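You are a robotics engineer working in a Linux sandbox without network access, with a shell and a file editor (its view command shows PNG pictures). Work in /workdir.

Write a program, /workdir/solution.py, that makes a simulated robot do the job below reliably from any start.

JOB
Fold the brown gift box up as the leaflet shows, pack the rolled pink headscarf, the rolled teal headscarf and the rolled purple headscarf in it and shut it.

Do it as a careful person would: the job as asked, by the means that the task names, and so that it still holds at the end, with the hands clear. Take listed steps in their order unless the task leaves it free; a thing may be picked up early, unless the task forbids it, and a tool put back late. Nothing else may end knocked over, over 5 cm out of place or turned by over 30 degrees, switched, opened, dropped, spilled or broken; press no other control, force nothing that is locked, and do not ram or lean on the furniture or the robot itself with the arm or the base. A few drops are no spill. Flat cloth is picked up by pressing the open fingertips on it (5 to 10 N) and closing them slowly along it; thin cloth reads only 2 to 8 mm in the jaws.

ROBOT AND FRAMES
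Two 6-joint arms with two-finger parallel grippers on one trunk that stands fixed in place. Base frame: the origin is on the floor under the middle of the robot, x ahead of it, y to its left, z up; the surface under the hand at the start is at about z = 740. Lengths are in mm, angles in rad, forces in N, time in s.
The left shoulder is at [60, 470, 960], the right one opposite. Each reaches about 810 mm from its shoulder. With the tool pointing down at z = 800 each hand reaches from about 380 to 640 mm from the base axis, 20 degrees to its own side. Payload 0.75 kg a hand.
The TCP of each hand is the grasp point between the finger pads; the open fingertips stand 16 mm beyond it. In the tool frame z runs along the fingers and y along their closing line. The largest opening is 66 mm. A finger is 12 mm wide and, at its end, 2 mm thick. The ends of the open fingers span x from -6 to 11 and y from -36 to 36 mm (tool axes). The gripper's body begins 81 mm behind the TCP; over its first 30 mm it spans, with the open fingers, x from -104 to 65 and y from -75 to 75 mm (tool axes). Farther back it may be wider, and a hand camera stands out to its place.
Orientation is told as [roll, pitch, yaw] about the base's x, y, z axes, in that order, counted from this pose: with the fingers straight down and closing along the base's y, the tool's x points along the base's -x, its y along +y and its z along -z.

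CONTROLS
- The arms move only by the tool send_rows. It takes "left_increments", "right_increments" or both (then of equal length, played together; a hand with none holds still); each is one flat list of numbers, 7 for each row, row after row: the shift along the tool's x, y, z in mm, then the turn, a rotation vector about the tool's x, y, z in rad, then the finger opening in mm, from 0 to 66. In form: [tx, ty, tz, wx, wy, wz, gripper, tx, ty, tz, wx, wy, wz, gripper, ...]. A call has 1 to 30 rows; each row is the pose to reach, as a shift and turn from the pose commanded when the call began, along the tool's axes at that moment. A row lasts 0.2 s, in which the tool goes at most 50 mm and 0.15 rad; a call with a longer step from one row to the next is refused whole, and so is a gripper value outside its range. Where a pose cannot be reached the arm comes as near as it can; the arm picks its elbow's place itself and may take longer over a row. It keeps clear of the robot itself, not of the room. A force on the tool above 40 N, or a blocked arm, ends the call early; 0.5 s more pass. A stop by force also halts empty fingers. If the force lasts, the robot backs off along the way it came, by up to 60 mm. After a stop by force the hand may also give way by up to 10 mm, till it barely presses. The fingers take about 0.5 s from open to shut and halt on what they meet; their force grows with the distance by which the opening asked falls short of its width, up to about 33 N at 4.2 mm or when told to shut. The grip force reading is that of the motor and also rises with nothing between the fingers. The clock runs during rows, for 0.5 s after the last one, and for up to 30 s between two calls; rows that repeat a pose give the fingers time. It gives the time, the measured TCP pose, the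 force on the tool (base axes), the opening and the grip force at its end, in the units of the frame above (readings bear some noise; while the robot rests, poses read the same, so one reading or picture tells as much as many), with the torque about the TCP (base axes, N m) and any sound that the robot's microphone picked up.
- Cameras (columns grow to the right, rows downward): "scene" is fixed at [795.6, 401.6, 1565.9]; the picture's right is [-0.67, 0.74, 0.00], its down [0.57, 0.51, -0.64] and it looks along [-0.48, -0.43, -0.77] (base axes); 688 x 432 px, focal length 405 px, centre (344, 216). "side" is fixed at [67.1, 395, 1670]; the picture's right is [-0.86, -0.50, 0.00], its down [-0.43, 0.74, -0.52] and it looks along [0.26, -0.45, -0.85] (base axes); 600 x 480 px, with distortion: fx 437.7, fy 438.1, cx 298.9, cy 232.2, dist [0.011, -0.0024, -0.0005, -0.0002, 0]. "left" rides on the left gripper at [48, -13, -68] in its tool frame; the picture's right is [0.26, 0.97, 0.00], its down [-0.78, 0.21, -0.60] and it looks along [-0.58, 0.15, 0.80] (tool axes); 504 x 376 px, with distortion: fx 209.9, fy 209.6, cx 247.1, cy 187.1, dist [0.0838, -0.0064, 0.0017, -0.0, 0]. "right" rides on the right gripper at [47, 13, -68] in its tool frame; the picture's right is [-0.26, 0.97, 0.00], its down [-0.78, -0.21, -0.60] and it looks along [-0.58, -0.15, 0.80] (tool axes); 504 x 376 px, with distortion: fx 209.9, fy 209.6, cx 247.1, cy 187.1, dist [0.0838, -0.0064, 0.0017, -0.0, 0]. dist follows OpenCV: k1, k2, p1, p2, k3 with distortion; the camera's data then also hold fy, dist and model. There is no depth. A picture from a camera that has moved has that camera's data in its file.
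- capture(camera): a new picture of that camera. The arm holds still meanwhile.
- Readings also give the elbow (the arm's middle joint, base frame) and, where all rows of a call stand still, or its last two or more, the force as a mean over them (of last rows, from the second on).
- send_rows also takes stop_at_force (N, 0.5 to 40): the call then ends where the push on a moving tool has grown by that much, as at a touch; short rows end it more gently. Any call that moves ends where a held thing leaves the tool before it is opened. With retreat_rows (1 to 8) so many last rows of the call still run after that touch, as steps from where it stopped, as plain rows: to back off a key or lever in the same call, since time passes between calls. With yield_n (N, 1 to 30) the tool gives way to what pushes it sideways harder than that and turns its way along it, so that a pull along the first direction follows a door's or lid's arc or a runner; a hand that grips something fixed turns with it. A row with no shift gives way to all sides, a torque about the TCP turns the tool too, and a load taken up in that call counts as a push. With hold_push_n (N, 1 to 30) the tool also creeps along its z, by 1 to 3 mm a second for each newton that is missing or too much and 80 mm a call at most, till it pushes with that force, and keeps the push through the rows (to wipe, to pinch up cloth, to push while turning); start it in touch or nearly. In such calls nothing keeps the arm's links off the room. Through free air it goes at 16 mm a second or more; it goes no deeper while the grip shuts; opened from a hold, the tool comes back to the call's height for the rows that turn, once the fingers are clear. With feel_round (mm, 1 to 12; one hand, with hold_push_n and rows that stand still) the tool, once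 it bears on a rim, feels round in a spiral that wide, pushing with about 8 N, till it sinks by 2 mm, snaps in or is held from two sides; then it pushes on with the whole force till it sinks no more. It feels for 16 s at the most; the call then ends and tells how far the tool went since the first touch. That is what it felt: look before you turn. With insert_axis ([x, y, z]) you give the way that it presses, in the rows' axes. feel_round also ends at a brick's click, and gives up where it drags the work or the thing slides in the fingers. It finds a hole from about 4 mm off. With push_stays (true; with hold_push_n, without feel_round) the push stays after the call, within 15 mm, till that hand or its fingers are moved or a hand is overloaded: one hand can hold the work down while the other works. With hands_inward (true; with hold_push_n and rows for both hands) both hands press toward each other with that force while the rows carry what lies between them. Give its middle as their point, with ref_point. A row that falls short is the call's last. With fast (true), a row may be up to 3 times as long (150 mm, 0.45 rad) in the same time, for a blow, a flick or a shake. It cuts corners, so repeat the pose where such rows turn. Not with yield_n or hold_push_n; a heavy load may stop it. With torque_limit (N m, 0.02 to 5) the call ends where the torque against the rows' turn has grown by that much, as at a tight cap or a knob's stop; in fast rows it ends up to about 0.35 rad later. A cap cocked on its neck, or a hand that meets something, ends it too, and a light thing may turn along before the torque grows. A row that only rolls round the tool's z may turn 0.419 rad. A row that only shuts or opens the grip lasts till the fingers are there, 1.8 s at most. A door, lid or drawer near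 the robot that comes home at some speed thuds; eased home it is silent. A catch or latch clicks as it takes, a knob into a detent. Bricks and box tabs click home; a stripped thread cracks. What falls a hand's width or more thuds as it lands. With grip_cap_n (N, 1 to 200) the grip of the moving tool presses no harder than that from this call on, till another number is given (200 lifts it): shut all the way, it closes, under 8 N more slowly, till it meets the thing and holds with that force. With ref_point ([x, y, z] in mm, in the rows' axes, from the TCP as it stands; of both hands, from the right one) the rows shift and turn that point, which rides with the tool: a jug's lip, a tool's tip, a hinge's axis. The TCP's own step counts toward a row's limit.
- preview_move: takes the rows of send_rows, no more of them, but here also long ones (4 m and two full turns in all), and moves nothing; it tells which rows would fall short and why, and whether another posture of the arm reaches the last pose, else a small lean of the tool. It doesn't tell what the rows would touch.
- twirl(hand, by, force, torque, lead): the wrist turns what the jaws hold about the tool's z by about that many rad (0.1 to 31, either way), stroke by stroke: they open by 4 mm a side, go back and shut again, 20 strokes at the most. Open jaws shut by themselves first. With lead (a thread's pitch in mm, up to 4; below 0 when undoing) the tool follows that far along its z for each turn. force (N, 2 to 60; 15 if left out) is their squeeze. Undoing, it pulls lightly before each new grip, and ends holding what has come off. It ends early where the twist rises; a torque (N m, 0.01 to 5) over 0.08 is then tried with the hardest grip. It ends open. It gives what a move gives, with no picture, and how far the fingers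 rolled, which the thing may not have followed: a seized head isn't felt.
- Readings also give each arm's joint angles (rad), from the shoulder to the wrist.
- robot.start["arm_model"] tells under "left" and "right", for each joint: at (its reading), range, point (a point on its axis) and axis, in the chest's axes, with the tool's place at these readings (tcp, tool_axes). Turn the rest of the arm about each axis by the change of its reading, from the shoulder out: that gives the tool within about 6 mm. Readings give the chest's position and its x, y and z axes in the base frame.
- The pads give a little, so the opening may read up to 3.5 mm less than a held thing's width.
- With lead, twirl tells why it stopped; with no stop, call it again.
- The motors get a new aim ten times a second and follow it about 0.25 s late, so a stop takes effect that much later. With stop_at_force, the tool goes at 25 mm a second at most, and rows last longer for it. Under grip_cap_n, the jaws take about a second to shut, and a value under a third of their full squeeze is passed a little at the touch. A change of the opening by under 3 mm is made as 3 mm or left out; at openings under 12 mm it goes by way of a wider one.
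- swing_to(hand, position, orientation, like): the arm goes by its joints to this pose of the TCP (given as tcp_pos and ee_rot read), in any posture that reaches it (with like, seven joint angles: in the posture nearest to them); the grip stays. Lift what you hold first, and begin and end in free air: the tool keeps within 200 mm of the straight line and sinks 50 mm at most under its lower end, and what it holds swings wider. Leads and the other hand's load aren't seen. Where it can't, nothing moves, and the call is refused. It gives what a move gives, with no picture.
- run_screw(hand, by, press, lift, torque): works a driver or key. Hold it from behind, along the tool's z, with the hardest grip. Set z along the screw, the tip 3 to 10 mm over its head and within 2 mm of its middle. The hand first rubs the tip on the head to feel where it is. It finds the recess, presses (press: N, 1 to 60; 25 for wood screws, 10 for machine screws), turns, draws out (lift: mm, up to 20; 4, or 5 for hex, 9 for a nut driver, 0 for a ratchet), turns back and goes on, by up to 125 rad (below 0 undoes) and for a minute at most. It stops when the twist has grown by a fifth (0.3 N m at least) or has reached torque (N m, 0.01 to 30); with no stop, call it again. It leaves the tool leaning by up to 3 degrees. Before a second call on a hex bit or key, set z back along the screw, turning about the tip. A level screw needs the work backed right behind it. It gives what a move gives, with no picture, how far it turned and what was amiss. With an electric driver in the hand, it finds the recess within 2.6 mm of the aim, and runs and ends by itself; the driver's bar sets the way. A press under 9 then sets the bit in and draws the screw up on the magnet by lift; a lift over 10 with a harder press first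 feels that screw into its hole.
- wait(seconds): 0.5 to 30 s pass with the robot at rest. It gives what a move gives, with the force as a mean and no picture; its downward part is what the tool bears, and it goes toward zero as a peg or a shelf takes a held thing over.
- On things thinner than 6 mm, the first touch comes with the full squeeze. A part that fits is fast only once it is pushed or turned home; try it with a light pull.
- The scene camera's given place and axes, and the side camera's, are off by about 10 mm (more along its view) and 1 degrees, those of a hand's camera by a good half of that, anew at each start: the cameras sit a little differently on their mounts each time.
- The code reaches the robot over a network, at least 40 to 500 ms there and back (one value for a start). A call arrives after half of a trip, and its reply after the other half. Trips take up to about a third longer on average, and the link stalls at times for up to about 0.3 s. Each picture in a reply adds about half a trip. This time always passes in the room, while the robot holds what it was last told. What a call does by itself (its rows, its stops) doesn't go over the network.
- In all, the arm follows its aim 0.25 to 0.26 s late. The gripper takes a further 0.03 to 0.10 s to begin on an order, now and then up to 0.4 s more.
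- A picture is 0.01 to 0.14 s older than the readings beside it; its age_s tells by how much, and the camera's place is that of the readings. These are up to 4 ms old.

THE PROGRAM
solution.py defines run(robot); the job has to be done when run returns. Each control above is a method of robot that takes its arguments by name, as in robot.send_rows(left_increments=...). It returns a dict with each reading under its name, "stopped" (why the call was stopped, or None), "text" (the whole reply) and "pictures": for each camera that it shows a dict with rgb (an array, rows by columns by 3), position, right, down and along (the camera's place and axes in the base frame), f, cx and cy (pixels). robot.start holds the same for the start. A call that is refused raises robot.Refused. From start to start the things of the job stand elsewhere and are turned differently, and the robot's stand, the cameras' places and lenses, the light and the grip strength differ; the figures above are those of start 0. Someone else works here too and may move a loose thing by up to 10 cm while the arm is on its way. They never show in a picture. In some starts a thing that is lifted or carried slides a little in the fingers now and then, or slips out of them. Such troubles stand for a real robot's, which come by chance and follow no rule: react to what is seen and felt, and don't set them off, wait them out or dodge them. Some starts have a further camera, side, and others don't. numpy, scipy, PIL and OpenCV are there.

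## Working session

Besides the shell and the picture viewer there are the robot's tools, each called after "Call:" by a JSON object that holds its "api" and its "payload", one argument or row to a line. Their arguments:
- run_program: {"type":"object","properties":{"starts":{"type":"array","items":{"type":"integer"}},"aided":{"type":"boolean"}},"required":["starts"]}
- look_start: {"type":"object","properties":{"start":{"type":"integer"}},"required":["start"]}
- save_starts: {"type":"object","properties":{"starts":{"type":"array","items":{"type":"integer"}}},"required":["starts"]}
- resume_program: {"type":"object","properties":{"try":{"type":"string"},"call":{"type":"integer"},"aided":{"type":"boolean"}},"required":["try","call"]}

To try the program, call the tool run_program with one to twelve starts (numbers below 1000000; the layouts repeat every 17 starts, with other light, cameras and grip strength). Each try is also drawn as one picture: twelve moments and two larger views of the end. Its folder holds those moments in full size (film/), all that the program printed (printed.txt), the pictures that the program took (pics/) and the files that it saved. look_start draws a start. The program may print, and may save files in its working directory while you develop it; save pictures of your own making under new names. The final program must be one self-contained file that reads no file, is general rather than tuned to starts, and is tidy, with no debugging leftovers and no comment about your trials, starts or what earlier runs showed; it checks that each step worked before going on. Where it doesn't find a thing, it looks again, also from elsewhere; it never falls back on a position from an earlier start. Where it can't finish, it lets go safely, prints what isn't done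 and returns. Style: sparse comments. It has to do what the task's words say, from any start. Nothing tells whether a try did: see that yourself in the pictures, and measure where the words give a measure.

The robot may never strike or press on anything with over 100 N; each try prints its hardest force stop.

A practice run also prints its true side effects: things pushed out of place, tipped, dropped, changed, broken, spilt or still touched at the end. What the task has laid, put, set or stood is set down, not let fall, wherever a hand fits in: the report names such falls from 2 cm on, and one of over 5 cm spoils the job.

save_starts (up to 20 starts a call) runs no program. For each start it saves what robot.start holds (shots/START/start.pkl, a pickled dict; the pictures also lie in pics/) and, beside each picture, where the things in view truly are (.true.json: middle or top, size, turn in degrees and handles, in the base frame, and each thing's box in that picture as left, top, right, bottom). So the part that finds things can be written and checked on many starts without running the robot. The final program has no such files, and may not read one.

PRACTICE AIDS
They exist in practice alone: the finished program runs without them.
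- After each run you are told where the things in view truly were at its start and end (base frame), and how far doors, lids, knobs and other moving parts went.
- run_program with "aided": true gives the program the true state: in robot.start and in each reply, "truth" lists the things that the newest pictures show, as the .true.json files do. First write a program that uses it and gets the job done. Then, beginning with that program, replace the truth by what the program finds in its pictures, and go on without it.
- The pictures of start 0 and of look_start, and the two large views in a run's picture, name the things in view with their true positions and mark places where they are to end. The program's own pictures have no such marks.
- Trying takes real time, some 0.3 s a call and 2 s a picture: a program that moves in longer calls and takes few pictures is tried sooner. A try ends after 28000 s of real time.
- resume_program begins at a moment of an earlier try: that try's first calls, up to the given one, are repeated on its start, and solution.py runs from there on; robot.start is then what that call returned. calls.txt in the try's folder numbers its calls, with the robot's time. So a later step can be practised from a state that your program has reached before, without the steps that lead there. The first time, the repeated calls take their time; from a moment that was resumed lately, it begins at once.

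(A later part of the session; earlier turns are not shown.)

```bash
cd /workdir && cat src/40_box.py src/45_room.py
```

```text
# ---------------------------------------------------------------- the box

CARD = 3.0


def mirrored(half):
    return half + [(-x, y) for x, y in half[::-1]]


def box_panels():
    """name: (parent, a point on its crease, its way out from the crease, outline), all in the flat blank."""
    panels = {
        "base": (None, (0, 0), (0, 0), mirrored([(96.5, -71.5), (96.5, 71.5)])),
        "front": ("base", (0, -71.5), (0, -1), mirrored([(98, -119.5), (98, -71.5)])),
        "top": ("front", (0, -119.5), (0, -1), mirrored([(93.7, -126.3), (94, -119.5)])),
        "inner": ("top", (0, -126.3), (0, -1), mirrored([(91, -172), (93.7, -126.3)])),
        "back": ("base", (0, 71.5), (0, 1), mirrored([(96.7, 71.5), (96.7, 119.5)])),
        "lid": ("back", (0, 119.5), (0, 1), mirrored([(93, 119.5), (93, 252.7)])),
        "flap": ("lid", (0, 252.7), (0, 1), mirrored([(87, 252.7), (76, 292.5)])),
    }
    for s, tag in ((1, "+"), (-1, "-")):
        shape = lambda *corners: [(s * x, y) for x, y in corners][::s]
        panels["side" + tag] = ("base", (s * 96.5, 0), (s, 0), shape((96.5, -68), (144.5, -68), (144.5, 68), (96.5, 68)))
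        panels["front ear" + tag] = ("side" + tag, (0, -68), (0, -1),
                                     shape((100, -68), (100, -127.2), (133.3, -127.2), (142.8, -108), (142.8, -68)))
        panels["back ear" + tag] = ("side" + tag, (0, 68), (0, 1),
                                    shape((100, 68), (142.8, 68), (142.8, 104.5), (133, 124), (100, 124)))
        panels["wing" + tag] = ("lid", (s * 92, 0), (s, 0), shape((93, 126.3), (101, 128), (110, 134.3), (120, 147),
                                                                  (132, 169.5), (132, 231), (93, 245.8)))
    return panels


PANELS = box_panels()
RIM = [(0, -172), (35, -172), (37, -175), (69, -175), (71, -172), (91, -172), (94, -119.5), (98, -119.5), None,
       (100, -127.2), (133.3, -127.2), (142.8, -108), (142.8, -68), (144.5, -68), (144.5, 68), (142.8, 68),
       (142.8, 104.5), (133, 124), (100, 124), None, (93, 126.3), (101, 128), (110, 134.3), (120, 147), (132, 169.5),
       (132, 231), (93, 245.8), (93, 252.7), (87, 252.7), (76, 292.5), (0, 292.5), None,
       (35, -67), (35, -62.3), (71, -62.3), (71, -67), (35, -67)]


def rim_points(step=4):
    """Points on the flat blank's upper rim and the way out of the card at each."""
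    points, outs = [], []
    for a, b in zip(RIM, RIM[1:]):
        if a and b and (length := np.hypot(b[0] - a[0], b[1] - a[1])) > 12:
            t = (vec(*b) - a) / length
            for s in np.arange(3, length - 2.9, step):
                for side in (1, -1):
                    points.append((*((a + t * s) * (side, 1)), CARD))
                    outs.append((side * t[1], -t[0], 0))
    return np.array(points), np.array(outs)


RIM_POINTS, RIM_OUTS = rim_points()


class Box:
    def __init__(self, x, y, yaw, angles=None):
        self.x, self.y, self.yaw = x, y, yaw
        self.angles = dict.fromkeys(PANELS, 0.0) | (angles or {})

    def copy(self, **angles):
        return Box(self.x, self.y, self.yaw, self.angles | angles)

    @property
    def R(self):
        return rot_z(self.yaw)

    def at(self, *p):
        return vec(self.x, self.y, TABLE) + np.asarray(p[0] if len(p) == 1 else p, float) @ self.R.T

    def way(self, *d):
        return self.R @ vec(*d)

    def frames(self):
        """For each panel the turn and shift that take it from the flat blank into the room."""
        frames = {"base": (self.R, self.at(0, 0, 0))}
        for name, (parent, crease, out, _) in PANELS.items():
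            if parent:
                R, t = frames[parent]
                fold = turn(vec(out[1], -out[0], 0) * rad(self.angles[name]))
                pivot = vec(*crease, CARD / 2)
                frames[name] = R @ fold, t + R @ (pivot - fold @ pivot)
        return frames

    def points(self, names=PANELS):
        frames = self.frames()
        return np.vstack([PANEL_POINTS[n] @ frames[n][0].T + frames[n][1] for n in names])


def panel_points(outline, step=10):
    corners = np.array(outline, np.float32)
    axes = [np.linspace(a, b, int((b - a) / step) + 2) for a, b in zip(corners.min(0), corners.max(0))]
    grid = [(x, y) for x in axes[0] for y in axes[1] if cv2.pointPolygonTest(corners, (x, y), True) > -0.1]
    return np.array([(x, y, CARD / 2) for x, y in grid + outline])


PANEL_POINTS = {name: panel_points(panel[3]) for name, panel in PANELS.items()}


def fit_flat(view, box, reaches=(24, 16, 10, 6, 4, 3, 3)):
    """The camera's true pose, fitted to the flat blank's rim: place, axes, information and points used."""
    P, out = box.at(RIM_POINTS), RIM_OUTS @ box.R.T
    along = np.cross(out, UP)
    p, R = view.p, view.R
    for reach in reaches:
        uv = view.project(P, p, R)
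        n = unit(view.project(P + along / 2, p, R) - uv)[:, ::-1] * (1, -1)
        n *= np.sign(((view.project(P + out / 2, p, R) - uv) * n).sum(1))[:, None]
        steps = np.arange(-reach, reach + 0.1, 0.5)
        line = uv[:, None] + steps[:, None] * n[:, None]
        drop = sample(view.warm, line - 1.5 * n[:, None]) - sample(view.warm, line + 1.5 * n[:, None])
        off, height = peak(drop * view.clear(line), steps)
        ok = (height > 12) & view.clear(uv) & ((P - p) @ R[:, 2] > 20)
        J = np.stack([((view.project(P, p + e[:3], turn(e[3:]) @ R) - uv) * n).sum(1) / e.sum()
                      for e in np.diag([0.1] * 3 + [1e-4] * 3)], 1)
        weight = ok * 1.0
        for _ in range(8):
            info = (J.T * weight) @ J
            x = np.linalg.solve(info + np.diag([1e-3] * 3 + [100] * 3) * reach, (J.T * weight) @ off)
            weight = ok / (1 + ((off - J @ x) / max(reach / 8, 0.5)) ** 2)
        p, R = p + x[:3], turn(x[3:]) @ R
    return p, R, info, int((weight > 0.5).sum())


def calibrate(hands, views, box):
    """Finds both arms' reading errors and the blank's place from hand pictures of the flat blank."""
    fits = []
    for view in views:
        view.p, view.R = view.hand.eye_pose(view.q)
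        p, R, info, count = fit_flat(view, box)
        if count > 50:
            spread = np.linalg.inv(info + np.diag([1e-4] * 3 + [1] * 3)) * 0.3 + np.diag([0.6 ** 2] * 3 + [0.0015 ** 2] * 3)
            fits.append((view, p, R, np.linalg.cholesky(np.linalg.inv(spread)).T))
    prior = vec(*[.012, .008, .008, .05, .035, .03, 9, 9, 1.5, .003, .003, .008, .008, .008] * 2, 50, 50, .3)
    eyes = [(h.eye, h.eye_axes) for h in hands]
    tip, middle = vec(TIP_X, 0, TIP_Z), box.at(0, 0, 0)

    def errors(x):
        for h, (eye, axes), v in zip(hands, eyes, (x[:14], x[14:28])):
            h.offset, h.shift, h.lean = v[:6].copy(), v[6:9].copy(), turn([v[9], v[10], 0])
            h.eye, h.eye_axes = tip + turn(v[11:]) @ (eye - tip), turn(v[11:]) @ axes
        B = rot_z(x[30])
        out = []
        for view, p, R, weight in fits:
            q, Q = view.hand.eye_pose(view.q)
            out.append(weight @ np.r_[B.T @ (q - middle - (x[28], x[29], 0)) + middle - p, turn_of(B.T @ Q @ R.T)])
        return np.concatenate(out + [x / prior])

    x = least_squares(errors, np.zeros(31), loss="soft_l1", f_scale=1.5, x_scale=prior).x
    misfit = np.sqrt((errors(x)[:-31].reshape(-1, 6) ** 2).mean(1))
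    good = [f[0] for f, m in zip(fits, misfit) if m < 2.5]
    return Box(box.x + x[28], box.y + x[29], box.yaw + x[30]), good, misfit


# ---------------------------------------------------------------- clearance

def solid_gap(points, low, high):
    """Signed distance from each point to the nearest of some upright blocks."""
    d = np.maximum(low - points[:, None], points[:, None] - high)
    return (np.linalg.norm(np.maximum(d, 0), axis=2) + np.minimum(d.max(2), 0)).min(1)


def skin(low, high, step=22):
    """Points on a block's edges."""
    axes = [np.linspace(a, b, int((b - a) / step) + 2) for a, b in zip(low, high)]
    grid = np.stack(np.meshgrid(*axes), -1).reshape(-1, 3)
    return grid[((grid == low) | (grid == high)).sum(1) >= 2]


BODY = np.array([[(-104, -75, -135), (65, 75, -81)], [(25, -35, -90), (68, 35, -58)], [(-45, -45, -240), (45, 45, -135)]], float)
BODY_SKIN = np.vstack([skin(*block) for block in BODY])
PLATE = np.array([[(-300, -600, 780), (170, 600, 840)], [(-20, 390, 840), (140, 550, 1000)],
                  [(-20, -550, 840), (140, -390, 1000)]], float)


def finger_blocks(width):
    blocks = []
    for a, b in ((0, 12), (12, 30), (30, 60), (60, 97)):
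        inner, outer = width / 2 + 0.082 * a, min(width / 2 + 2.3 + 0.348 * b, 75)
        x0, x1 = -2.3 - 0.32 * min(b, 70), 7.6 + 0.237 * min(b, 70)
        blocks += [[(x0, inner, TIP_Z - b), (x1, outer, TIP_Z - a)], [(x0, -outer, TIP_Z - b), (x1, -inner, TIP_Z - a)]]
    return np.array(blocks)


class Shape:
    """One arm in one posture, as blocks and as points."""

    def __init__(self, hand, q, width):
        self.p, self.R = hand.pose(q)
        self.blocks = np.vstack([BODY, finger_blocks(width)])
        elbow, wrist, _ = hand.chain(q)
        self.forearm = hand.shoulder + wrist + np.linspace(0, 1, 7)[:, None] * (elbow - wrist)
        self.body = self.p + BODY_SKIN @ self.R.T
        self.fingers = self.p + np.vstack([finger_corners(width, s, d) for s in (-1, 1) for d in (30, 65)]) @ self.R.T

    def gap(self, points):
        points = points[np.linalg.norm(points - self.p + 80 * self.R[:, 2], axis=1) < 230]
        if not len(points):
            return 99.0
        return solid_gap((points - self.p) @ self.R, self.blocks[:, 0], self.blocks[:, 1]).min()

    def gap_to_arm(self, other):
        between = np.linalg.norm(self.forearm[:, None] - other.forearm, axis=2).min() - 90
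        return min(self.gap(np.vstack([other.body, other.fingers])), other.gap(np.vstack([self.body, self.fingers])),
                   self.gap(other.forearm) - 45, other.gap(self.forearm) - 45, between)


class Leaflet:
    """The leaning card on its stand: the middle of its foot, and the way it leans back."""
    WIDTH, DEPTH, HEIGHT, LEAN = 420.0, 193.0, 265.0, rad(35)

    def __init__(self, x, y, yaw):
        self.foot, self.R = vec(x, y, TABLE), rot_z(yaw)

    def gap(self, points):
        x, y, z = ((points - self.foot) @ self.R).T
        d = np.stack([np.maximum(z * np.sin(self.LEAN) - x * np.cos(self.LEAN), x - self.DEPTH - 20),
                      np.abs(y) - self.WIDTH / 2, z - self.HEIGHT], 1)
        return np.linalg.norm(np.maximum(d, 0), axis=1) + np.minimum(d.max(1), 0)


def room_gap(shape, leaflet):
    """How far an arm is from the table, the robot's own stand and the leaflet."""
    points = np.vstack([shape.body, shape.fingers])
    gaps = [shape.body[:, 2].min() - TABLE, solid_gap(points, PLATE[:, 0], PLATE[:, 1]).min(),
            solid_gap(shape.forearm[:4], PLATE[:, 0], PLATE[:, 1]).min() - 40]
    if leaflet:
        gaps += [leaflet.gap(points).min(), leaflet.gap(shape.forearm).min() - 45]
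    return min(gaps)


def ease(hand, q):
    """How far a posture is from the ends of the arm's range, about in millimetres."""
    return min(100 * (q - Q_LOW).min(), 100 * (Q_HIGH - q).min())


def touch_pose(point, R, finger=0, width=0.0):
    """The tool pose that puts a fingertip's lowest corner (finger 0: the point between both) on a point."""
    x = TIP_X - 4.95 * np.clip(R[2, 0] * 10, -1, 1)
    return point - R @ vec(x, finger * (width / 2 + 0.22), TIP_Z), R


def between(a, b, step):
    """Poses from a to b on the straight line, without a."""
    (p0, R0), (p1, R1) = a, b
    r = turn_of(R0.T @ R1)
    n = int(np.ceil(max(np.linalg.norm(p1 - p0) / step, np.linalg.norm(r) * 300 / step, 1)))
    return [(p0 + (p1 - p0) * t, R0 @ turn(r * t)) for t in np.arange(1, n + 1) / n]


def joint_line(a, b, step=0.09):
    n = int(np.ceil(max(np.abs((b - a) * (1.3, 1.3, 1.3, 0.8, 0.8, 0.7)).max() / step, 1)))
    return [a + (b - a) * t for t in np.arange(1, n + 1) / n]


def raised(pose, by):
    return pose[0] + by * UP, pose[1]
```

```bash
cd /workdir && cat src/50_moves.py
```

```text
# ---------------------------------------------------------------- moving about

class Move:
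    def __init__(self, hand, poses, width, cost, how=None):
        self.hand, self.poses, self.width, self.cost, self.how = hand, poses, width, cost, how
        self.shapes, self.room = [], 0.0


class Mover(Rig):
    """Moves the hands round what is on the table."""

    def __init__(self, robot):
        super().__init__(robot)
        self.box, self.leaflet, self.scarves = None, None, {}

    def things(self):
        clouds = [s.points() for s in self.scarves.values() if s] + ([self.box.points()] if self.box else [])
        return np.vstack(clouds + [np.zeros((1, 3))])

    def shape(self, hand):
        return Shape(hand, hand.goal, hand.grip)

    def joints(self, hand, poses):
        path = [hand.solve(*pose) for pose in poses]
        if any(q is None for q in path) or any(np.abs(a - b).max() > 1.2 for a, b in zip(path, path[1:])):
            return None
        return path

    def follow(self, hand, poses, grip=None, push=None, **options):
        path = self.joints(hand, poses)
        if path is None:
            raise Failed(f"the {hand.name} hand can't reach")
        grips = np.broadcast_to(hand.grip if grip is None else grip, len(path))
        return self.play({hand: list(zip(path, grips))}, None if push is None else {hand: push}, **options)

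    def slide(self, hand, pose, grip=None, step=25, **options):
        return self.follow(hand, between(hand.pose(hand.goal), pose, step), grip, **options)

    def route(self, hand, q, width, carried=None):
        """The clearest of some ways to a posture: straight there, or up, across and down."""
        things, other = self.things(), self.shape(self.other(hand))
        ends = hand.pose(hand.goal), hand.pose(q)

        def gap(q):
            s = Shape(hand, q, width)
            return min(room_gap(s, self.leaflet), s.gap(things), s.gap_to_arm(other), s.fingers[:, 2].min() - TABLE)

        def way_up(pose, q, height, back):
            top = pose[0] - back * pose[1][:, 2] * (1, 1, 0) + UP * max(height - pose[0][2], 0), pose[1]
            path = [q]
            for step in between(pose, top, 25):
                if (nxt := hand.solve(*step)) is None or np.abs(nxt - path[-1]).max() > 0.5:
                    break
                path.append(nxt)
            return path

        best = None
        first, last = gap(hand.goal), gap(q)
        for height, back, home in [(0, 0, False)] + [(TABLE + h, b, home) for home in (False, True)
                                                     for h in (70, 120, 190, 270) for b in (0, h)]:
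            up, down = way_up(ends[0], hand.goal, height, back), way_up(ends[1], q, height, back)
            stops = [up[-1]] + [self.home(hand)] * home + [down[-1]]
            path = up[1:] + [x for a, b in zip(stops, stops[1:]) for x in joint_line(a, b)] + down[-2::-1]
            places = np.array([hand.pose(x)[0] for x in path])
            need = np.minimum(20, np.minimum(first + 0.1 * np.linalg.norm(places - ends[0][0], axis=1),
                                             last + 0.1 * np.linalg.norm(places - ends[1][0], axis=1)) - 2)
            spare = min(gap(x) - n for x, n in zip(path, need))
            if best is None or spare > best[0]:
                best = spare, path
            if spare >= 0:
                break
        return best

    def go(self, hand, q, grip=None):
        grip = hand.grip if grip is None else grip
        spare, path = self.route(hand, q, max(grip, hand.grip))
        other = self.other(hand)
        if spare < 0 and not other.holding and np.abs(other.goal - self.home(other)).max() > 0.1:
            self.play({other: [(x, other.grip) for x in self.route(other, self.home(other), other.grip)[1]]})
            spare, path = self.route(hand, q, max(grip, hand.grip))
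        if spare < -15:
            raise Failed(f"no free way for the {hand.name} hand")
        return self.play({hand: [(x, grip) for x in path]})

    def home(self, hand):
        return hand.solve(vec(290, 370 * hand.side, 990), aim(-UP, (-1, 0, 0)))

    def park(self, *hands):
        for hand in hands:
            self.go(hand, self.home(hand))

    def rate(self, options, avoid):
        """The moves that the arms can make, best first; each gets its room and its cost."""
        rated = []
        for move in options:
            path = self.joints(move.hand, move.poses)
            if path is not None:
                move.shapes = [Shape(move.hand, q, w) for q, w in zip(path, np.broadcast_to(move.width, len(path)))]
                move.room = min([min(room_gap(s, self.leaflet), s.gap(avoid) + 12) for s in move.shapes]
                                + [ease(move.hand, q) + 8 for q in path] + [22])
                if move.room > -3:
                    rated.append(move)
        return sorted(rated, key=lambda m: m.cost - m.room)

    @staticmethod
    def pair(works, holds):
        """The best move of one hand together with a hold by the other."""
        best = -99, None, None
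        for work in works[:25]:
            for hold in [h for h in holds if h.hand is not work.hand][:40]:
                room, cost = min(work.room, hold.room), work.cost + hold.cost
                for shape in work.shapes:
                    if room - cost > best[0]:
                        room = min(room, shape.gap_to_arm(hold.shapes[-1]) - 3)
                if room > -3 and room - cost > best[0]:
                    best = room - cost, work, hold
        if not best[1]:
            raise Failed("no room for both hands")
        return best

    def holds(self, spots, avoid, hands=None, later=()):
        """Ways to press both tips on flat card, now and as the box lies later."""
        options, box = [], self.box
        for hand, (cost, spot), lean, way, flip in product(hands or self.hands, spots, (20, 35, 48), (-60, -30, 0, 30), (1, -1)):
            back = rot_z(hand.side * rad(90 - way))[:, 0]
            R = aim(-UP * np.cos(rad(lean)) - back * np.sin(rad(lean)), back * flip)
            poses = [touch_pose(b.at(*spot, CARD), rot_z(b.yaw - box.yaw) @ R) for b in (box, *later)]
            options.append(Move(hand, [raised(poses[0], 25)] + poses, 36, cost + lean / 12 + abs(way) / 40, (spot, R)))
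        return self.rate(options, avoid)

    def hold(self, move, force):
        hand = move.hand
        self.go(hand, hand.solve(*move.poses[0]), move.width)
        self.slide(hand, raised(move.poses[1], 1), step=8)
        hand.holding = True
        return self.press(hand, -UP * force)

    def drag(self, target, avoid):
        """Slides the box over the table under both hands."""
        box = self.box
        shift, swing = vec(target.x - box.x, target.y - box.y), target.yaw - box.yaw
        along = lambda t: Box(box.x + shift[0] * t, box.y + shift[1] * t, box.yaw + swing * t, box.angles)
        later = along(0.5), target
        right = self.holds([(abs(x) / 20, (x, y)) for x in (-35, 0, 35) for y in (-25, 10)], avoid, [self.right], later)
        left = self.holds([(abs(x) / 20, (x, y)) for x in (-35, 0, 35) for y in (160, 195)], avoid, [self.left], later)
        _, *moves = self.pair(right, left)
        push = {m.hand: self.hold(m, 9) for m in moves}
        steps = [along(t) for t in np.linspace(0, 1, int(max(np.linalg.norm(shift), 250 * abs(swing)) / 7) + 3)]
        paths = {}
        for m in moves:
            spot, R = m.how
            poses = [touch_pose(b.at(*spot, CARD), rot_z(b.yaw - box.yaw) @ R) for b in steps]
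            paths[m.hand] = [(q, m.width) for q in self.joints(m.hand, poses)]
        for i in range(0, len(steps) + 12, 6):
            self.play({h: path[i:i + 6] or path[-1:] for h, path in paths.items()}, push)
            for h in paths:
                lag = h.pose(h.goal)[0] - h.pose()[0]
                push[h] = push[h] + vec(*np.clip(0.25 * lag[:2], -2, 2), 0.5 * (h.force[2] - 9))
        for m in moves:
            self.unload(m.hand)
        for m in moves:
            self.lift(m.hand)
        self.box = target

    def drive(self, hand, poses, grip=None, chunk=3, limit=22, last=2):
        """Follows poses against a spring: what the arm trails by is added to its aim as it goes."""
        grips = np.broadcast_to(hand.grip if grip is None else grip, len(poses))
        parts = [slice(i, i + chunk) for i in range(0, len(poses), chunk)] + [slice(-1, None)] * last
        for part in parts:
            if not self.follow(hand, poses[part], grips[part]) or np.linalg.norm(hand.force) > limit:
                return False
            lag = hand.goal - hand.q
            hand.load = hand.load + 0.6 * np.sign(lag) * np.clip(np.abs(lag) - 0.002, 0, 0.03)
        return True

    def unload(self, hand):
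        hand.goal, hand.load, hand.holding = hand.q.copy(), np.zeros(6), False

    def press(self, hand, force):
        """Leans the tips on what they touch; returns the push that the joints are told."""
        push = force * 0.8
        for _ in range(3):
            self.play({hand: [(hand.goal, hand.grip)] * 2}, {hand: push})
            lack = force + hand.force
            if np.linalg.norm(lack) < 0.2 * np.linalg.norm(force) + 1:
                break
            push = push + 0.7 * lack
        return push

    def lift(self, hand, by=25, grip=None):
        self.unload(hand)
        self.play({hand: [(hand.goal, hand.grip)]}, {hand: np.zeros(3)})
        self.slide(hand, raised(hand.pose(), by), grip, step=10)
```

```bash
cd /workdir && cat src/60_fold.py; cat dev/dbg.py dev/exp.py dev/dry.py
```

```text
# ---------------------------------------------------------------- folding

class Crease:
    """A crease whose inner panel lies on the table, seen in section: u outward from it, z up from the table."""

    def __init__(self, box, name):
        _, point, out, outline = PANELS[name]
        self.out, self.along = box.way(*out, 0), box.way(out[1], -out[0], 0)
        reach = (np.array(outline) - point) @ out
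        self.width = reach.max()
        rim = np.array(outline)[reach > self.width - 0.1] @ (out[1], -out[0])
        self.middle = box.at(*point, 0) + self.along * (rim.max() + rim.min()) / 2
        self.half = (rim.max() - rim.min()) / 2

    def at(self, u, z, spot):
        return self.middle + self.out * u + UP * z + self.along * spot

    def on_panel(self, angle, r, off=0.0):
        """A point r from the crease and off behind the panel's outer face."""
        c, s = np.cos(rad(angle)), np.sin(rad(angle))
        return r * c + (CARD / 2 + off) * s, CARD / 2 + r * s - (CARD / 2 + off) * c

    def axes(self, roll, lean, flip):
        """Jaws across the crease; the wrist lies outward by roll and along the crease by lean."""
        back = np.cos(rad(lean)) * (np.cos(rad(roll)) * UP + np.sin(rad(roll)) * self.out) + np.sin(rad(lean)) * self.along
        across = np.cos(rad(roll)) * self.out - np.sin(rad(roll)) * UP
        return aim(-back, np.cross(across * flip, -back))


def family(name):
    return [name] + [n for child, panel in PANELS.items() if panel[0] == name for n in family(child)]


class Folder(Mover):
    def standing(self, but=(), box=None):
        """Points on the scarves and on the card that is off the table."""
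        points = (box or self.box).points([n for n in PANELS if n not in but])
        return np.vstack([points[points[:, 2] > TABLE + 9]] + [s.points() for s in self.scarves.values() if s])

    @staticmethod
    def pinch_poses(crease, spot, lean, flip, angles):
        """One tip bears on the card inside the crease, the other takes the panel's edge up by friction."""
        poses, inner = [], vec(crease.width - 60, CARD)
        for angle in angles:
            across = vec(*crease.on_panel(angle, crease.width)) - inner + (0, 0.9)
            R = crease.axes(-np.degrees(np.arctan2(across[1], across[0])), lean, flip)
            poses.append(touch_pose(crease.at(*inner, spot), R, -flip, np.linalg.norm(across)))
        return poses

    def pinch(self, name, top):
        crease, options = Crease(self.box, name), []
        for hand, flip, lean, spot in product(self.hands, (1, -1), (0, 12, -12, 24, -24, 35, -35), (0, 0.6, -0.6)):
            how = spot * crease.half, lean, flip
            poses = self.pinch_poses(crease, *how, (0, top / 2, top))
            options.append(Move(hand, [raised(poses[0], 25)] + poses, 66, abs(lean) / 8 + abs(spot), how))
        move = self.rate(options, self.standing(family(name)))[0]
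        hand, poses = move.hand, self.pinch_poses(crease, *move.how, np.linspace(0, top, 10))
        start = poses[0][0] + crease.out * 1.5, poses[0][1]
        self.go(hand, hand.solve(*raised(start, 20)), 66)
        self.slide(hand, raised(start, 4), step=8)
        self.settle(hand)
        self.slide(hand, start)
        push = self.press(hand, -UP * 18)
        for _ in range(2):
            askew = turn_of(start[1] @ hand.pose()[1].T) @ crease.along
            if abs(askew) > 0.006:
                hand.load = hand.load + hand.solve(start[0], turn(crease.along * askew) @ start[1]) - hand.goal
                self.follow(hand, [start] * 2, push=push)
        self.follow(hand, poses[:1] * 6, 0, push, grip_cap_n=6)
        for part in np.array_split(np.arange(1, len(poses)), 3):
            self.follow(hand, [poses[i] for i in part], 0, push)
            push = push + 0.5 * (hand.force - 18 * UP)
        self.debug(f"pinch {name} {hand.name} {np.round(move.how)} {move.room:.0f}", hand, crease)
        self.follow(hand, poses[-1:] * 3, 66, push, grip_cap_n=200)
        self.lift(hand, 30)

    @staticmethod
    def sweep_poses(crease, spot, lean, flip, roll, rest, top, count):
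        """The outer finger comes down beside the raised edge, takes it up and goes on round the crease."""
        edge = lambda angle: vec(*crease.on_panel(angle, crease.width))
        under = np.clip(edge(rest)[1] - 4.5, 2, 10)
        face = under * vec(np.tan(rad(roll + 5)), 1)
        tips = [(edge(rest) - face + (11, 30), 0), (edge(rest) - face + (9, 0), 0)]
        for angle in np.linspace(rest, top, count):
            t = np.clip((angle - 40) / 45, 0, 1)
            tips.append(((1 - t) * (edge(angle) - face - (4, 0)) + t * vec(*crease.on_panel(angle, crease.width - 12)), t))
        return [touch_pose(crease.at(*tip, spot), crease.axes(roll * (1 - t / 2), lean, flip), flip, 66) for tip, t in tips]

    def sweep(self, name, top):
        crease, rest, options = Crease(self.box, name), self.box.angles[name], []
        for hand, flip, lean, spot, roll in product(self.hands, (1, -1), (0, 15, -15, 28, -28, 38, -38), (0, 0.6, -0.6), (20, 10, 0)):
            how = spot * crease.half, lean, flip, roll
            poses = self.sweep_poses(crease, *how, rest, top, 4)
            options.append(Move(hand, poses, 66, abs(lean) / 10 + 2 * abs(spot) - roll / 6, how))
        works = self.rate(options, self.standing(family(name)))
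        swept = np.vstack([self.standing(box=self.box.copy(**{name: a})) for a in (90, top)])
        if PANELS[name][0] == "base":
            spots = [(abs(y) / 25, (x, y)) for x in (-25, 25) for y in (-45, -20, 20, 45)]
        else:
            spots = [((200 - y) / 25 if name == "flap" else abs(y - 190) / 25, (x, y)) for x in (-45, 0, 45) for y in (150, 180, 220)]
        score, work, hold = self.pair(works, self.holds(spots, swept))
        hand, poses = work.hand, self.sweep_poses(crease, *work.how, rest, top, int(top / 9))
        self.hold(hold, 22)
        self.go(hand, hand.solve(*poses[0]), 66)
        self.slide(hand, poses[1], step=8)
        self.settle(hand, within=1.5)
        self.follow(hand, between(poses[1], poses[2], 5) + poses[3:8])
        self.debug(f"sweep {name} {hand.name} {np.round(work.how)} {score:.0f}", hand, crease)
        self.drive(hand, poses[8:])
        self.debug("top", hand, crease)
        self.unload(hand)
        back = [p for p in poses[:1:-1] if p[0][2] > 0]
        self.follow(hand, back[:len(back) * 2 // 3])
        self.lift(hand, 45)
        self.lift(hold.hand, 25)

    def forks(self, name, spots, avoid):
        """Holds with the jaws astride a wall and the inner tip on the base."""
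        crease, options = Crease(self.box, name), []
        top = crease.on_panel(self.box.angles[name], crease.width)[0] - CARD / 2
        for hand, flip, lean, (cost, spot) in product(self.hands, (1, -1), (25, -25, 38, -38, 48, -48), spots):
            R = crease.axes(4, lean, flip)
            tips = [(top, 80), (top, 38), (0, CARD)]
            poses = [touch_pose(crease.at(u, z, spot - np.tan(rad(lean)) * (CARD - z) * 0.5), R) for u, z in tips]
            options.append(Move(hand, poses, 40, cost + abs(lean) / 12))
        return self.rate(options, avoid)

    def fork(self, move, force=20):
        hand = move.hand
        self.go(hand, hand.solve(*move.poses[0]), 44)
        down = between(*move.poses[:2], 12) + between(move.poses[1], raised(move.poses[2], 5), 6)
        self.follow(hand, down, np.interp(np.arange(len(down)), [0, len(down) - 5, len(down) - 1], [44, 44, 16]))
        self.follow(hand, [raised(move.poses[2], 1)] * 2, 7)
        self.press(hand, -UP * force)
        hand.holding = True

    def unfork(self, move):
        self.unload(move.hand)
        self.follow(move.hand, [move.hand.pose()] * 2, 20, np.zeros(3))
        self.follow(move.hand, between(move.poses[2], move.poses[1], 8) + move.poses[:1], 44)

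    def ear_poses(self, name, R, angles):
        side, (_, y), (_, out), outline = PANELS[name]
        poses = []
        for angle in angles:
            F, t = self.box.copy(**{name: angle, side: 88}).frames()[name]
            poses.append(touch_pose(F @ vec(np.sign(outline[0][0]) * 121, y + out * 36, -8) + t, R))
        return poses

    def ear(self, name, top):
        options, side, first = [], PANELS[name][0], self.box.angles[name] - 25
        for hand, lean, way, yaw in product(self.hands, (0, 15, 28), (-45, 0, 45), range(0, 360, 90)):
            back = rot_z(hand.side * rad(90 - way))[:, 0]
            R = aim(-UP * np.cos(rad(lean)) - back * np.sin(rad(lean)), rot_z(rad(yaw) + self.box.yaw)[:, 0])
            poses = self.ear_poses(name, R, np.linspace(first, top, 4))
            if lean or not way:
                options.append(Move(hand, [raised(poses[0], 35)] + poses, 0, abs(lean - 15) / 8, R))
        works = self.rate(options, self.standing(family(side)))
        away = np.sign(Crease(self.box, side).along @ self.box.way(0, -PANELS[name][1][1], 0))
        score, work, hold = self.pair(works, self.forks(side, [(0, 5 * away), (3, 20 * away)], self.standing(family(side))))
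        hand, poses = work.hand, self.ear_poses(name, work.how, np.linspace(first, top, 17))
        self.fork(hold)
        self.debug(f"ear {name} {hand.name} {score:.0f}", hold.hand)
        self.go(hand, hand.solve(*work.poses[0]), 0)
        self.slide(hand, poses[0], step=10)
        self.settle(hand, within=2)
        self.follow(hand, poses[:8])
        self.drive(hand, poses[8:], last=1)
        self.debug("top", hand)
        self.unload(hand)
        self.follow(hand, poses[:6:-1])
        self.lift(hand, 40)
        self.unfork(hold)

    def roll_poses(self, spot, lean, flip, count):
        """The inner finger takes the inner wall up and over; then the jaws fold it against the front wall."""
        crease, angles = Crease(self.box, "front"), self.box.angles
        rest = vec(angles["front"], angles["top"] + angles["inner"])

        def face(front, rolled, r):
            F, t = self.box.copy(front=front, top=rolled / 2, inner=rolled / 2).frames()["inner"]
            point = F @ vec(0, -126.3 - r, 0) + t - crease.middle
            return vec(point @ crease.out, point[2])

        edge = face(*rest, 45.7)
        under = np.clip(edge[1] - 3, 2, 10) * vec(0.4, 1) if rest.sum() < 60 else edge - face(*rest, 33) - (4, 0)
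        keys = [(*edge - under + (24, 30), 40, 0), (*edge - under + (10, 0), 40, 0)]
        plan = np.array([(0, 15, 40, 0), (20, 28, 40, 0), (45, 45, 32, 0), (62, 58, 20, 20), (78, 72, 8, 56),
                         (93, 90, 0, 56), (92, 115, 0, 50), (90, 135, 0, 34), (90, 160, 0, 20), (90, 180, 0, 10)], float)
        for total in np.linspace(rest.sum(), 270, count):
            front, rolled, roll, width = (np.interp(total, plan[:, :2].sum(1), column) for column in plan.T)
            front, rolled = vec(front, rolled) + np.clip(1 - (total - rest.sum()) / 40, 0, 1) * (rest[0] - np.interp(
                rest.sum(), plan[:, :2].sum(1), plan[:, 0])) * vec(1, -1)
            t = np.clip((total - 45) / 40, 0, 1)
            tip = (1 - t) * (face(front, rolled, 45.7) - under - (4, 0)) + t * face(front, rolled, 33)
            keys.append((*tip, roll, width))
        poses = [touch_pose(crease.at(u, z, spot), crease.axes(roll, lean, flip), -flip, w) for u, z, roll, w in keys]
        return poses, vec(*[k[3] for k in keys])

    def roll(self):
        options = []
        for flip, lean, spot in product((1, -1), (0, 12, -12), (0, 20, -20)):
            poses, widths = self.roll_poses(spot, lean, flip, 6)
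            options.append(Move(self.right, poses, widths, abs(lean) / 6 + abs(spot) / 10, (spot, lean, flip)))
        standing = self.standing(family("front"))
        holds = self.holds([((45 - y) / 15, (0, y)) for y in (25, 45)], standing, [self.left])
        score, work, hold = self.pair(self.rate(options, standing), holds)
        hand, (poses, widths), crease = work.hand, self.roll_poses(*work.how, 36), Crease(self.box, "front")
        self.hold(hold, 22)
        self.go(hand, hand.solve(*poses[0]), 0)
        self.slide(hand, poses[1], step=8)
        self.settle(hand, within=1.5)
        self.follow(hand, between(poses[1], poses[2], 5) + poses[3:10])
        self.debug(f"roll {np.round(work.how)} {score:.0f}", hand, crease)
        for i in range(10, 38, 4):
            self.drive(hand, poses[i:i + 4], widths[i:i + 4], chunk=4, last=0)
            self.debug(i + 4, hand, crease, ("scene", "left"))
        self.follow(hand, poses[-1:] * 6, 0, grip_cap_n=20)
        self.debug("squeezed " + self.heard, hand, crease, ("scene", "left"))
        self.unload(hand)
        self.follow(hand, [hand.pose()] * 3, 30, grip_cap_n=200)
        self.lift(hand, 60)
        self.lift(hold.hand, 25)


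import pickle
np.set_printoptions(precision=1, suppress=True, linewidth=170)
NAMES = {'left side': 'side-', 'right side': 'side+', 'left front ear': 'front ear-', 'right front ear': 'front ear+', 'left back ear': 'back ear-',
         'right back ear': 'back ear+', 'front wall': 'front', 'wall top': 'top', 'inner wall': 'inner', 'back wall': 'back', 'lid': 'lid', 'lid flap': 'flap',
         'left lid wing': 'wing-', 'right lid wing': 'wing+', '': 'base'}
def true_things(r):
    return {NAMES.get(t['name'].replace('brown gift box', '').strip(), t['name']): t for t in r.get('truth', [])}
def truth(rig, cams=('scene',), tag='', only=None):
    T = {}
    for c in cams:
        T |= true_things(rig.robot.capture(camera=c))
    b = T.get('base', {})
    print('  T', tag, b.get('centre'), b.get('yaw'), b.get('tilt'), {k: t['now'] for k, t in T.items() if abs(t.get('now', 0)) > .4 and (not only or k in only)})
    return T
def _trouble(self, reply):
    print('  TROUBLE', [l[:150] for l in reply['text'].split('\n') if not l.startswith(('left_', 'right_', 'time', 'chest', 'truth')) and 'joints allow' not in l])
Rig.trouble = _trouble
def save_state(rig, name, **more):
    pickle.dump(([h.__dict__ for h in rig.hands], more), open(name, 'wb'))
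def load_state(rig, name):
    hs, more = pickle.load(open(name, 'rb'))
    for h, d in zip(rig.hands, hs): h.__dict__.update(d)
    return more
def jmove(rig, h, q, g=None, **kw):
    n = int(np.ceil(max(abs(q - h.goal).max() / .1, 2)))
    return rig.play({h: [(h.goal + (q - h.goal) * (k + 1) / n, h.grip if g is None else g) for k in range(n)]}, **kw)
def lpath(h, p, R, g=None, v=30):
    p0, R0 = h.pose(h.goal); r = turn_of(R0.T @ R)
    n = int(np.ceil(max(np.linalg.norm(p - p0) / v, np.linalg.norm(r) / (v / 300), 1)))
    P = [(h.solve(p0 + (p - p0) * (k + 1) / n, R0 @ turn(r * (k + 1) / n)), h.grip if g is None else g) for k in range(n)]
    assert all(q is not None for q, _ in P), 'unreachable'
    return P
def dev_calibrate(rig):
    b = true_things(rig.robot.start)['base']; box = Box(*b['centre'][:2], rad(b['yaw'])); views = []
    for h in rig.hands:
        o = rig.other(h)
        jmove(rig, o, o.solve(vec(280, o.side * 420, 1000), aim((0, 0, -1), (-1, 0, 0))))
        for dy, yaw, tilt, z in ((60, -1.7, .1, 900), (0, -.6, .3, 880), (40, .4, -.1, 920), (-30, 1.4, .35, 870), (60, 2.2, .1, 900)):
            x = rot_z(h.side * -1.0 + yaw * h.side) @ vec(-1, 0, 0)
            R = aim(-UP + x * tilt + vec(0, -h.side * .25, 0), x)
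            look = R @ vec(-.3, 0, .95); p = box.at(0, 50 + h.side * dy, 0) + look * (z + 70 - TABLE) / look[2] - R @ h.eye
            q = h.solve(p, R)
            if q is None: print('no', h.name, yaw); continue
            jmove(rig, h, q, 66); views.append(rig.picture(h))
        fit_eye(h, [v for v in views if v.hand is h])
    box2, good, mis = calibrate(rig.hands, views, box)
    print('calib', mis, box2.x - box.x, box2.y - box.y, np.degrees(box2.yaw - box.yaw))
    for h in rig.hands: print(h.offset * 1e3, h.shift, h.sag * 1e3)
    return box2
def true_box(T):
    ang = {k: t['now'] for k, t in T.items() if 'now' in t}
    b = T['base']; return ang, b
def dev_locate(job, cams=('scene',)):
    T = {}
    for c in cams: T |= true_things(job.robot.capture(camera=c))
    job.box.angles.update({k: t['now'] for k, t in T.items() if 'now' in t})
    names = [k for k in T if k in PANELS and k != 'base' and PANELS[k][0] == 'base'] 
    def err(x):
        b = Box(*x, job.box.angles); e = []
        if 'base' in T: e += [b.x - T['base']['centre'][0], b.y - T['base']['centre'][1], np.degrees(b.yaw) - T['base']['yaw']]
        for k in T:
            if k in ('side+', 'side-', 'front', 'back'): e += list(b.at(*PANELS[k][1], 0)[:2] - T[k]['pivot'][:2])
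        return e + [(x[0] - job.box.x) * 1e-3, (x[1] - job.box.y) * 1e-3, x[2] - job.box.yaw]
    x = least_squares(err, [job.box.x, job.box.y, job.box.yaw]).x + job.gauge
    job.box.x, job.box.y, job.box.yaw = x
    return T
def _debug(job, tag, hand=None, crease=None, cams=None):
    s = tag
    if hand:
        p, R = hand.pose()
        if crease:
            tips = [touch_pose(p * 0, R, f, hand.width)[0] for f in (1, -1)]
            s += ' tips ' + str(np.array(sorted([((p - t - crease.middle) @ crease.out, (p - t)[2] - TABLE) for t in tips])).ravel())
        s += f' w{hand.width:.1f} F{hand.force}'
    T = {}
    for c in cams or ((hand.name,) if hand else ('scene',)): T |= true_things(job.robot.capture(camera=c))
    b = T.get('base', {}); last = job.__dict__.setdefault('last', {})
    now = {k: t['now'] for k, t in T.items() if 'now' in t and abs(t['now'] - last.get(k, 0)) > .9}; last.update(now)
    print(s, b.get('centre'), b.get('yaw'), b.get('tilt') or '', now)
Mover.debug = _debug
def save_job(job, name='state.pkl'):
    save_state(job, name, box=vars(job.box), gauge=job.gauge, last=job.__dict__.get('last', {}), leaflet=job.leaflet and (*job.leaflet.foot[:2], np.arctan2(job.leaflet.R[1, 0], job.leaflet.R[0, 0])))
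def load_job(job, name):
    m = load_state(job, name); job.box = Box(**m['box']); job.gauge = m['gauge']; job.last = m['last']
    job.leaflet = m['leaflet'] and Leaflet(*m['leaflet'])
def dev_start(job):
    b = true_things(job.robot.start)['base']; job.box = dev_calibrate(job); job.gauge = np.zeros(3)
    mine = job.box.copy(); dev_locate(job); job.gauge = vec(mine.x - job.box.x, mine.y - job.box.y, mine.yaw - job.box.yaw); job.box = mine
    job.park(job.right, job.left)
_rate = Mover.rate
C = ('scene', 'right', 'left')
def flat(job, name, top):
    for _ in range(3):
        dev_locate(job, C)
        if job.box.angles[name] > 8: break
        job.pinch(name, 38)
    job.sweep(name, top)
def shift(job, x, y, yaw):
    dev_locate(job, C); job.drag(Box(x, y, rad(yaw), job.box.angles), job.standing()); dev_locate(job); print('dragged', job.box.x, job.box.y, np.degrees(job.box.yaw))
def run(robot):
    job = Folder(robot); load_job(job, '/workdir/runs/017_start4/cal.pkl')
    shift(job, 335, -30, 10); flat(job, 'side+', 146)
    shift(job, 378, -30, 0); flat(job, 'side-', 146)
    for name in ('front ear-', 'front ear+', 'back ear-', 'back ear+'):
        dev_locate(job, C); job.ear(name, 162)
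    dev_locate(job, C); job.pinch('inner', 55); dev_locate(job, C)
    save_job(job, 'ears.pkl'); print('ears at', robot.wait(seconds=.5)['time'])
    job.roll()
    job.park(job.right, job.left); dev_locate(job); job.debug('end'); save_job(job)
import sys, pickle, runpy, numpy as np
S = runpy.run_path('/workdir/solution.py'); G = S['run'].__globals__
class Fake:
    class Refused(Exception): pass
    def __init__(s): s.start = pickle.load(open('/workdir/shots/4/start.pkl','rb')); s.r = dict(s.start, stopped=None, text='', truth=[])
    def __getattr__(s, n): return lambda **k: s.r
def note(self, reply):
    for h in self.hands: h.q = h.aimed + h.sag - h.band * h.way - h.load; h.width = h.grip; h.force = np.zeros(3)
    return reply
G['Rig'].note = note
def press(self, hand, force): return force
G['Mover'].press = press
G['truth'] = G['dev_locate'] = lambda *a, **k: {}
G['save_state'] = lambda *a, **k: None
F = G['Folder']
for n, f in (('pinch', lambda t: 17), ('sweep', lambda t: .53 * t - 3), ('ear', lambda t: .53 * t - 3)):
    def w(self, name, top, o=getattr(F, n), f=f): r = o(self, name, top); self.box.angles[name] = f(top); return r
    setattr(F, n, w)
S['run'](Fake())
```

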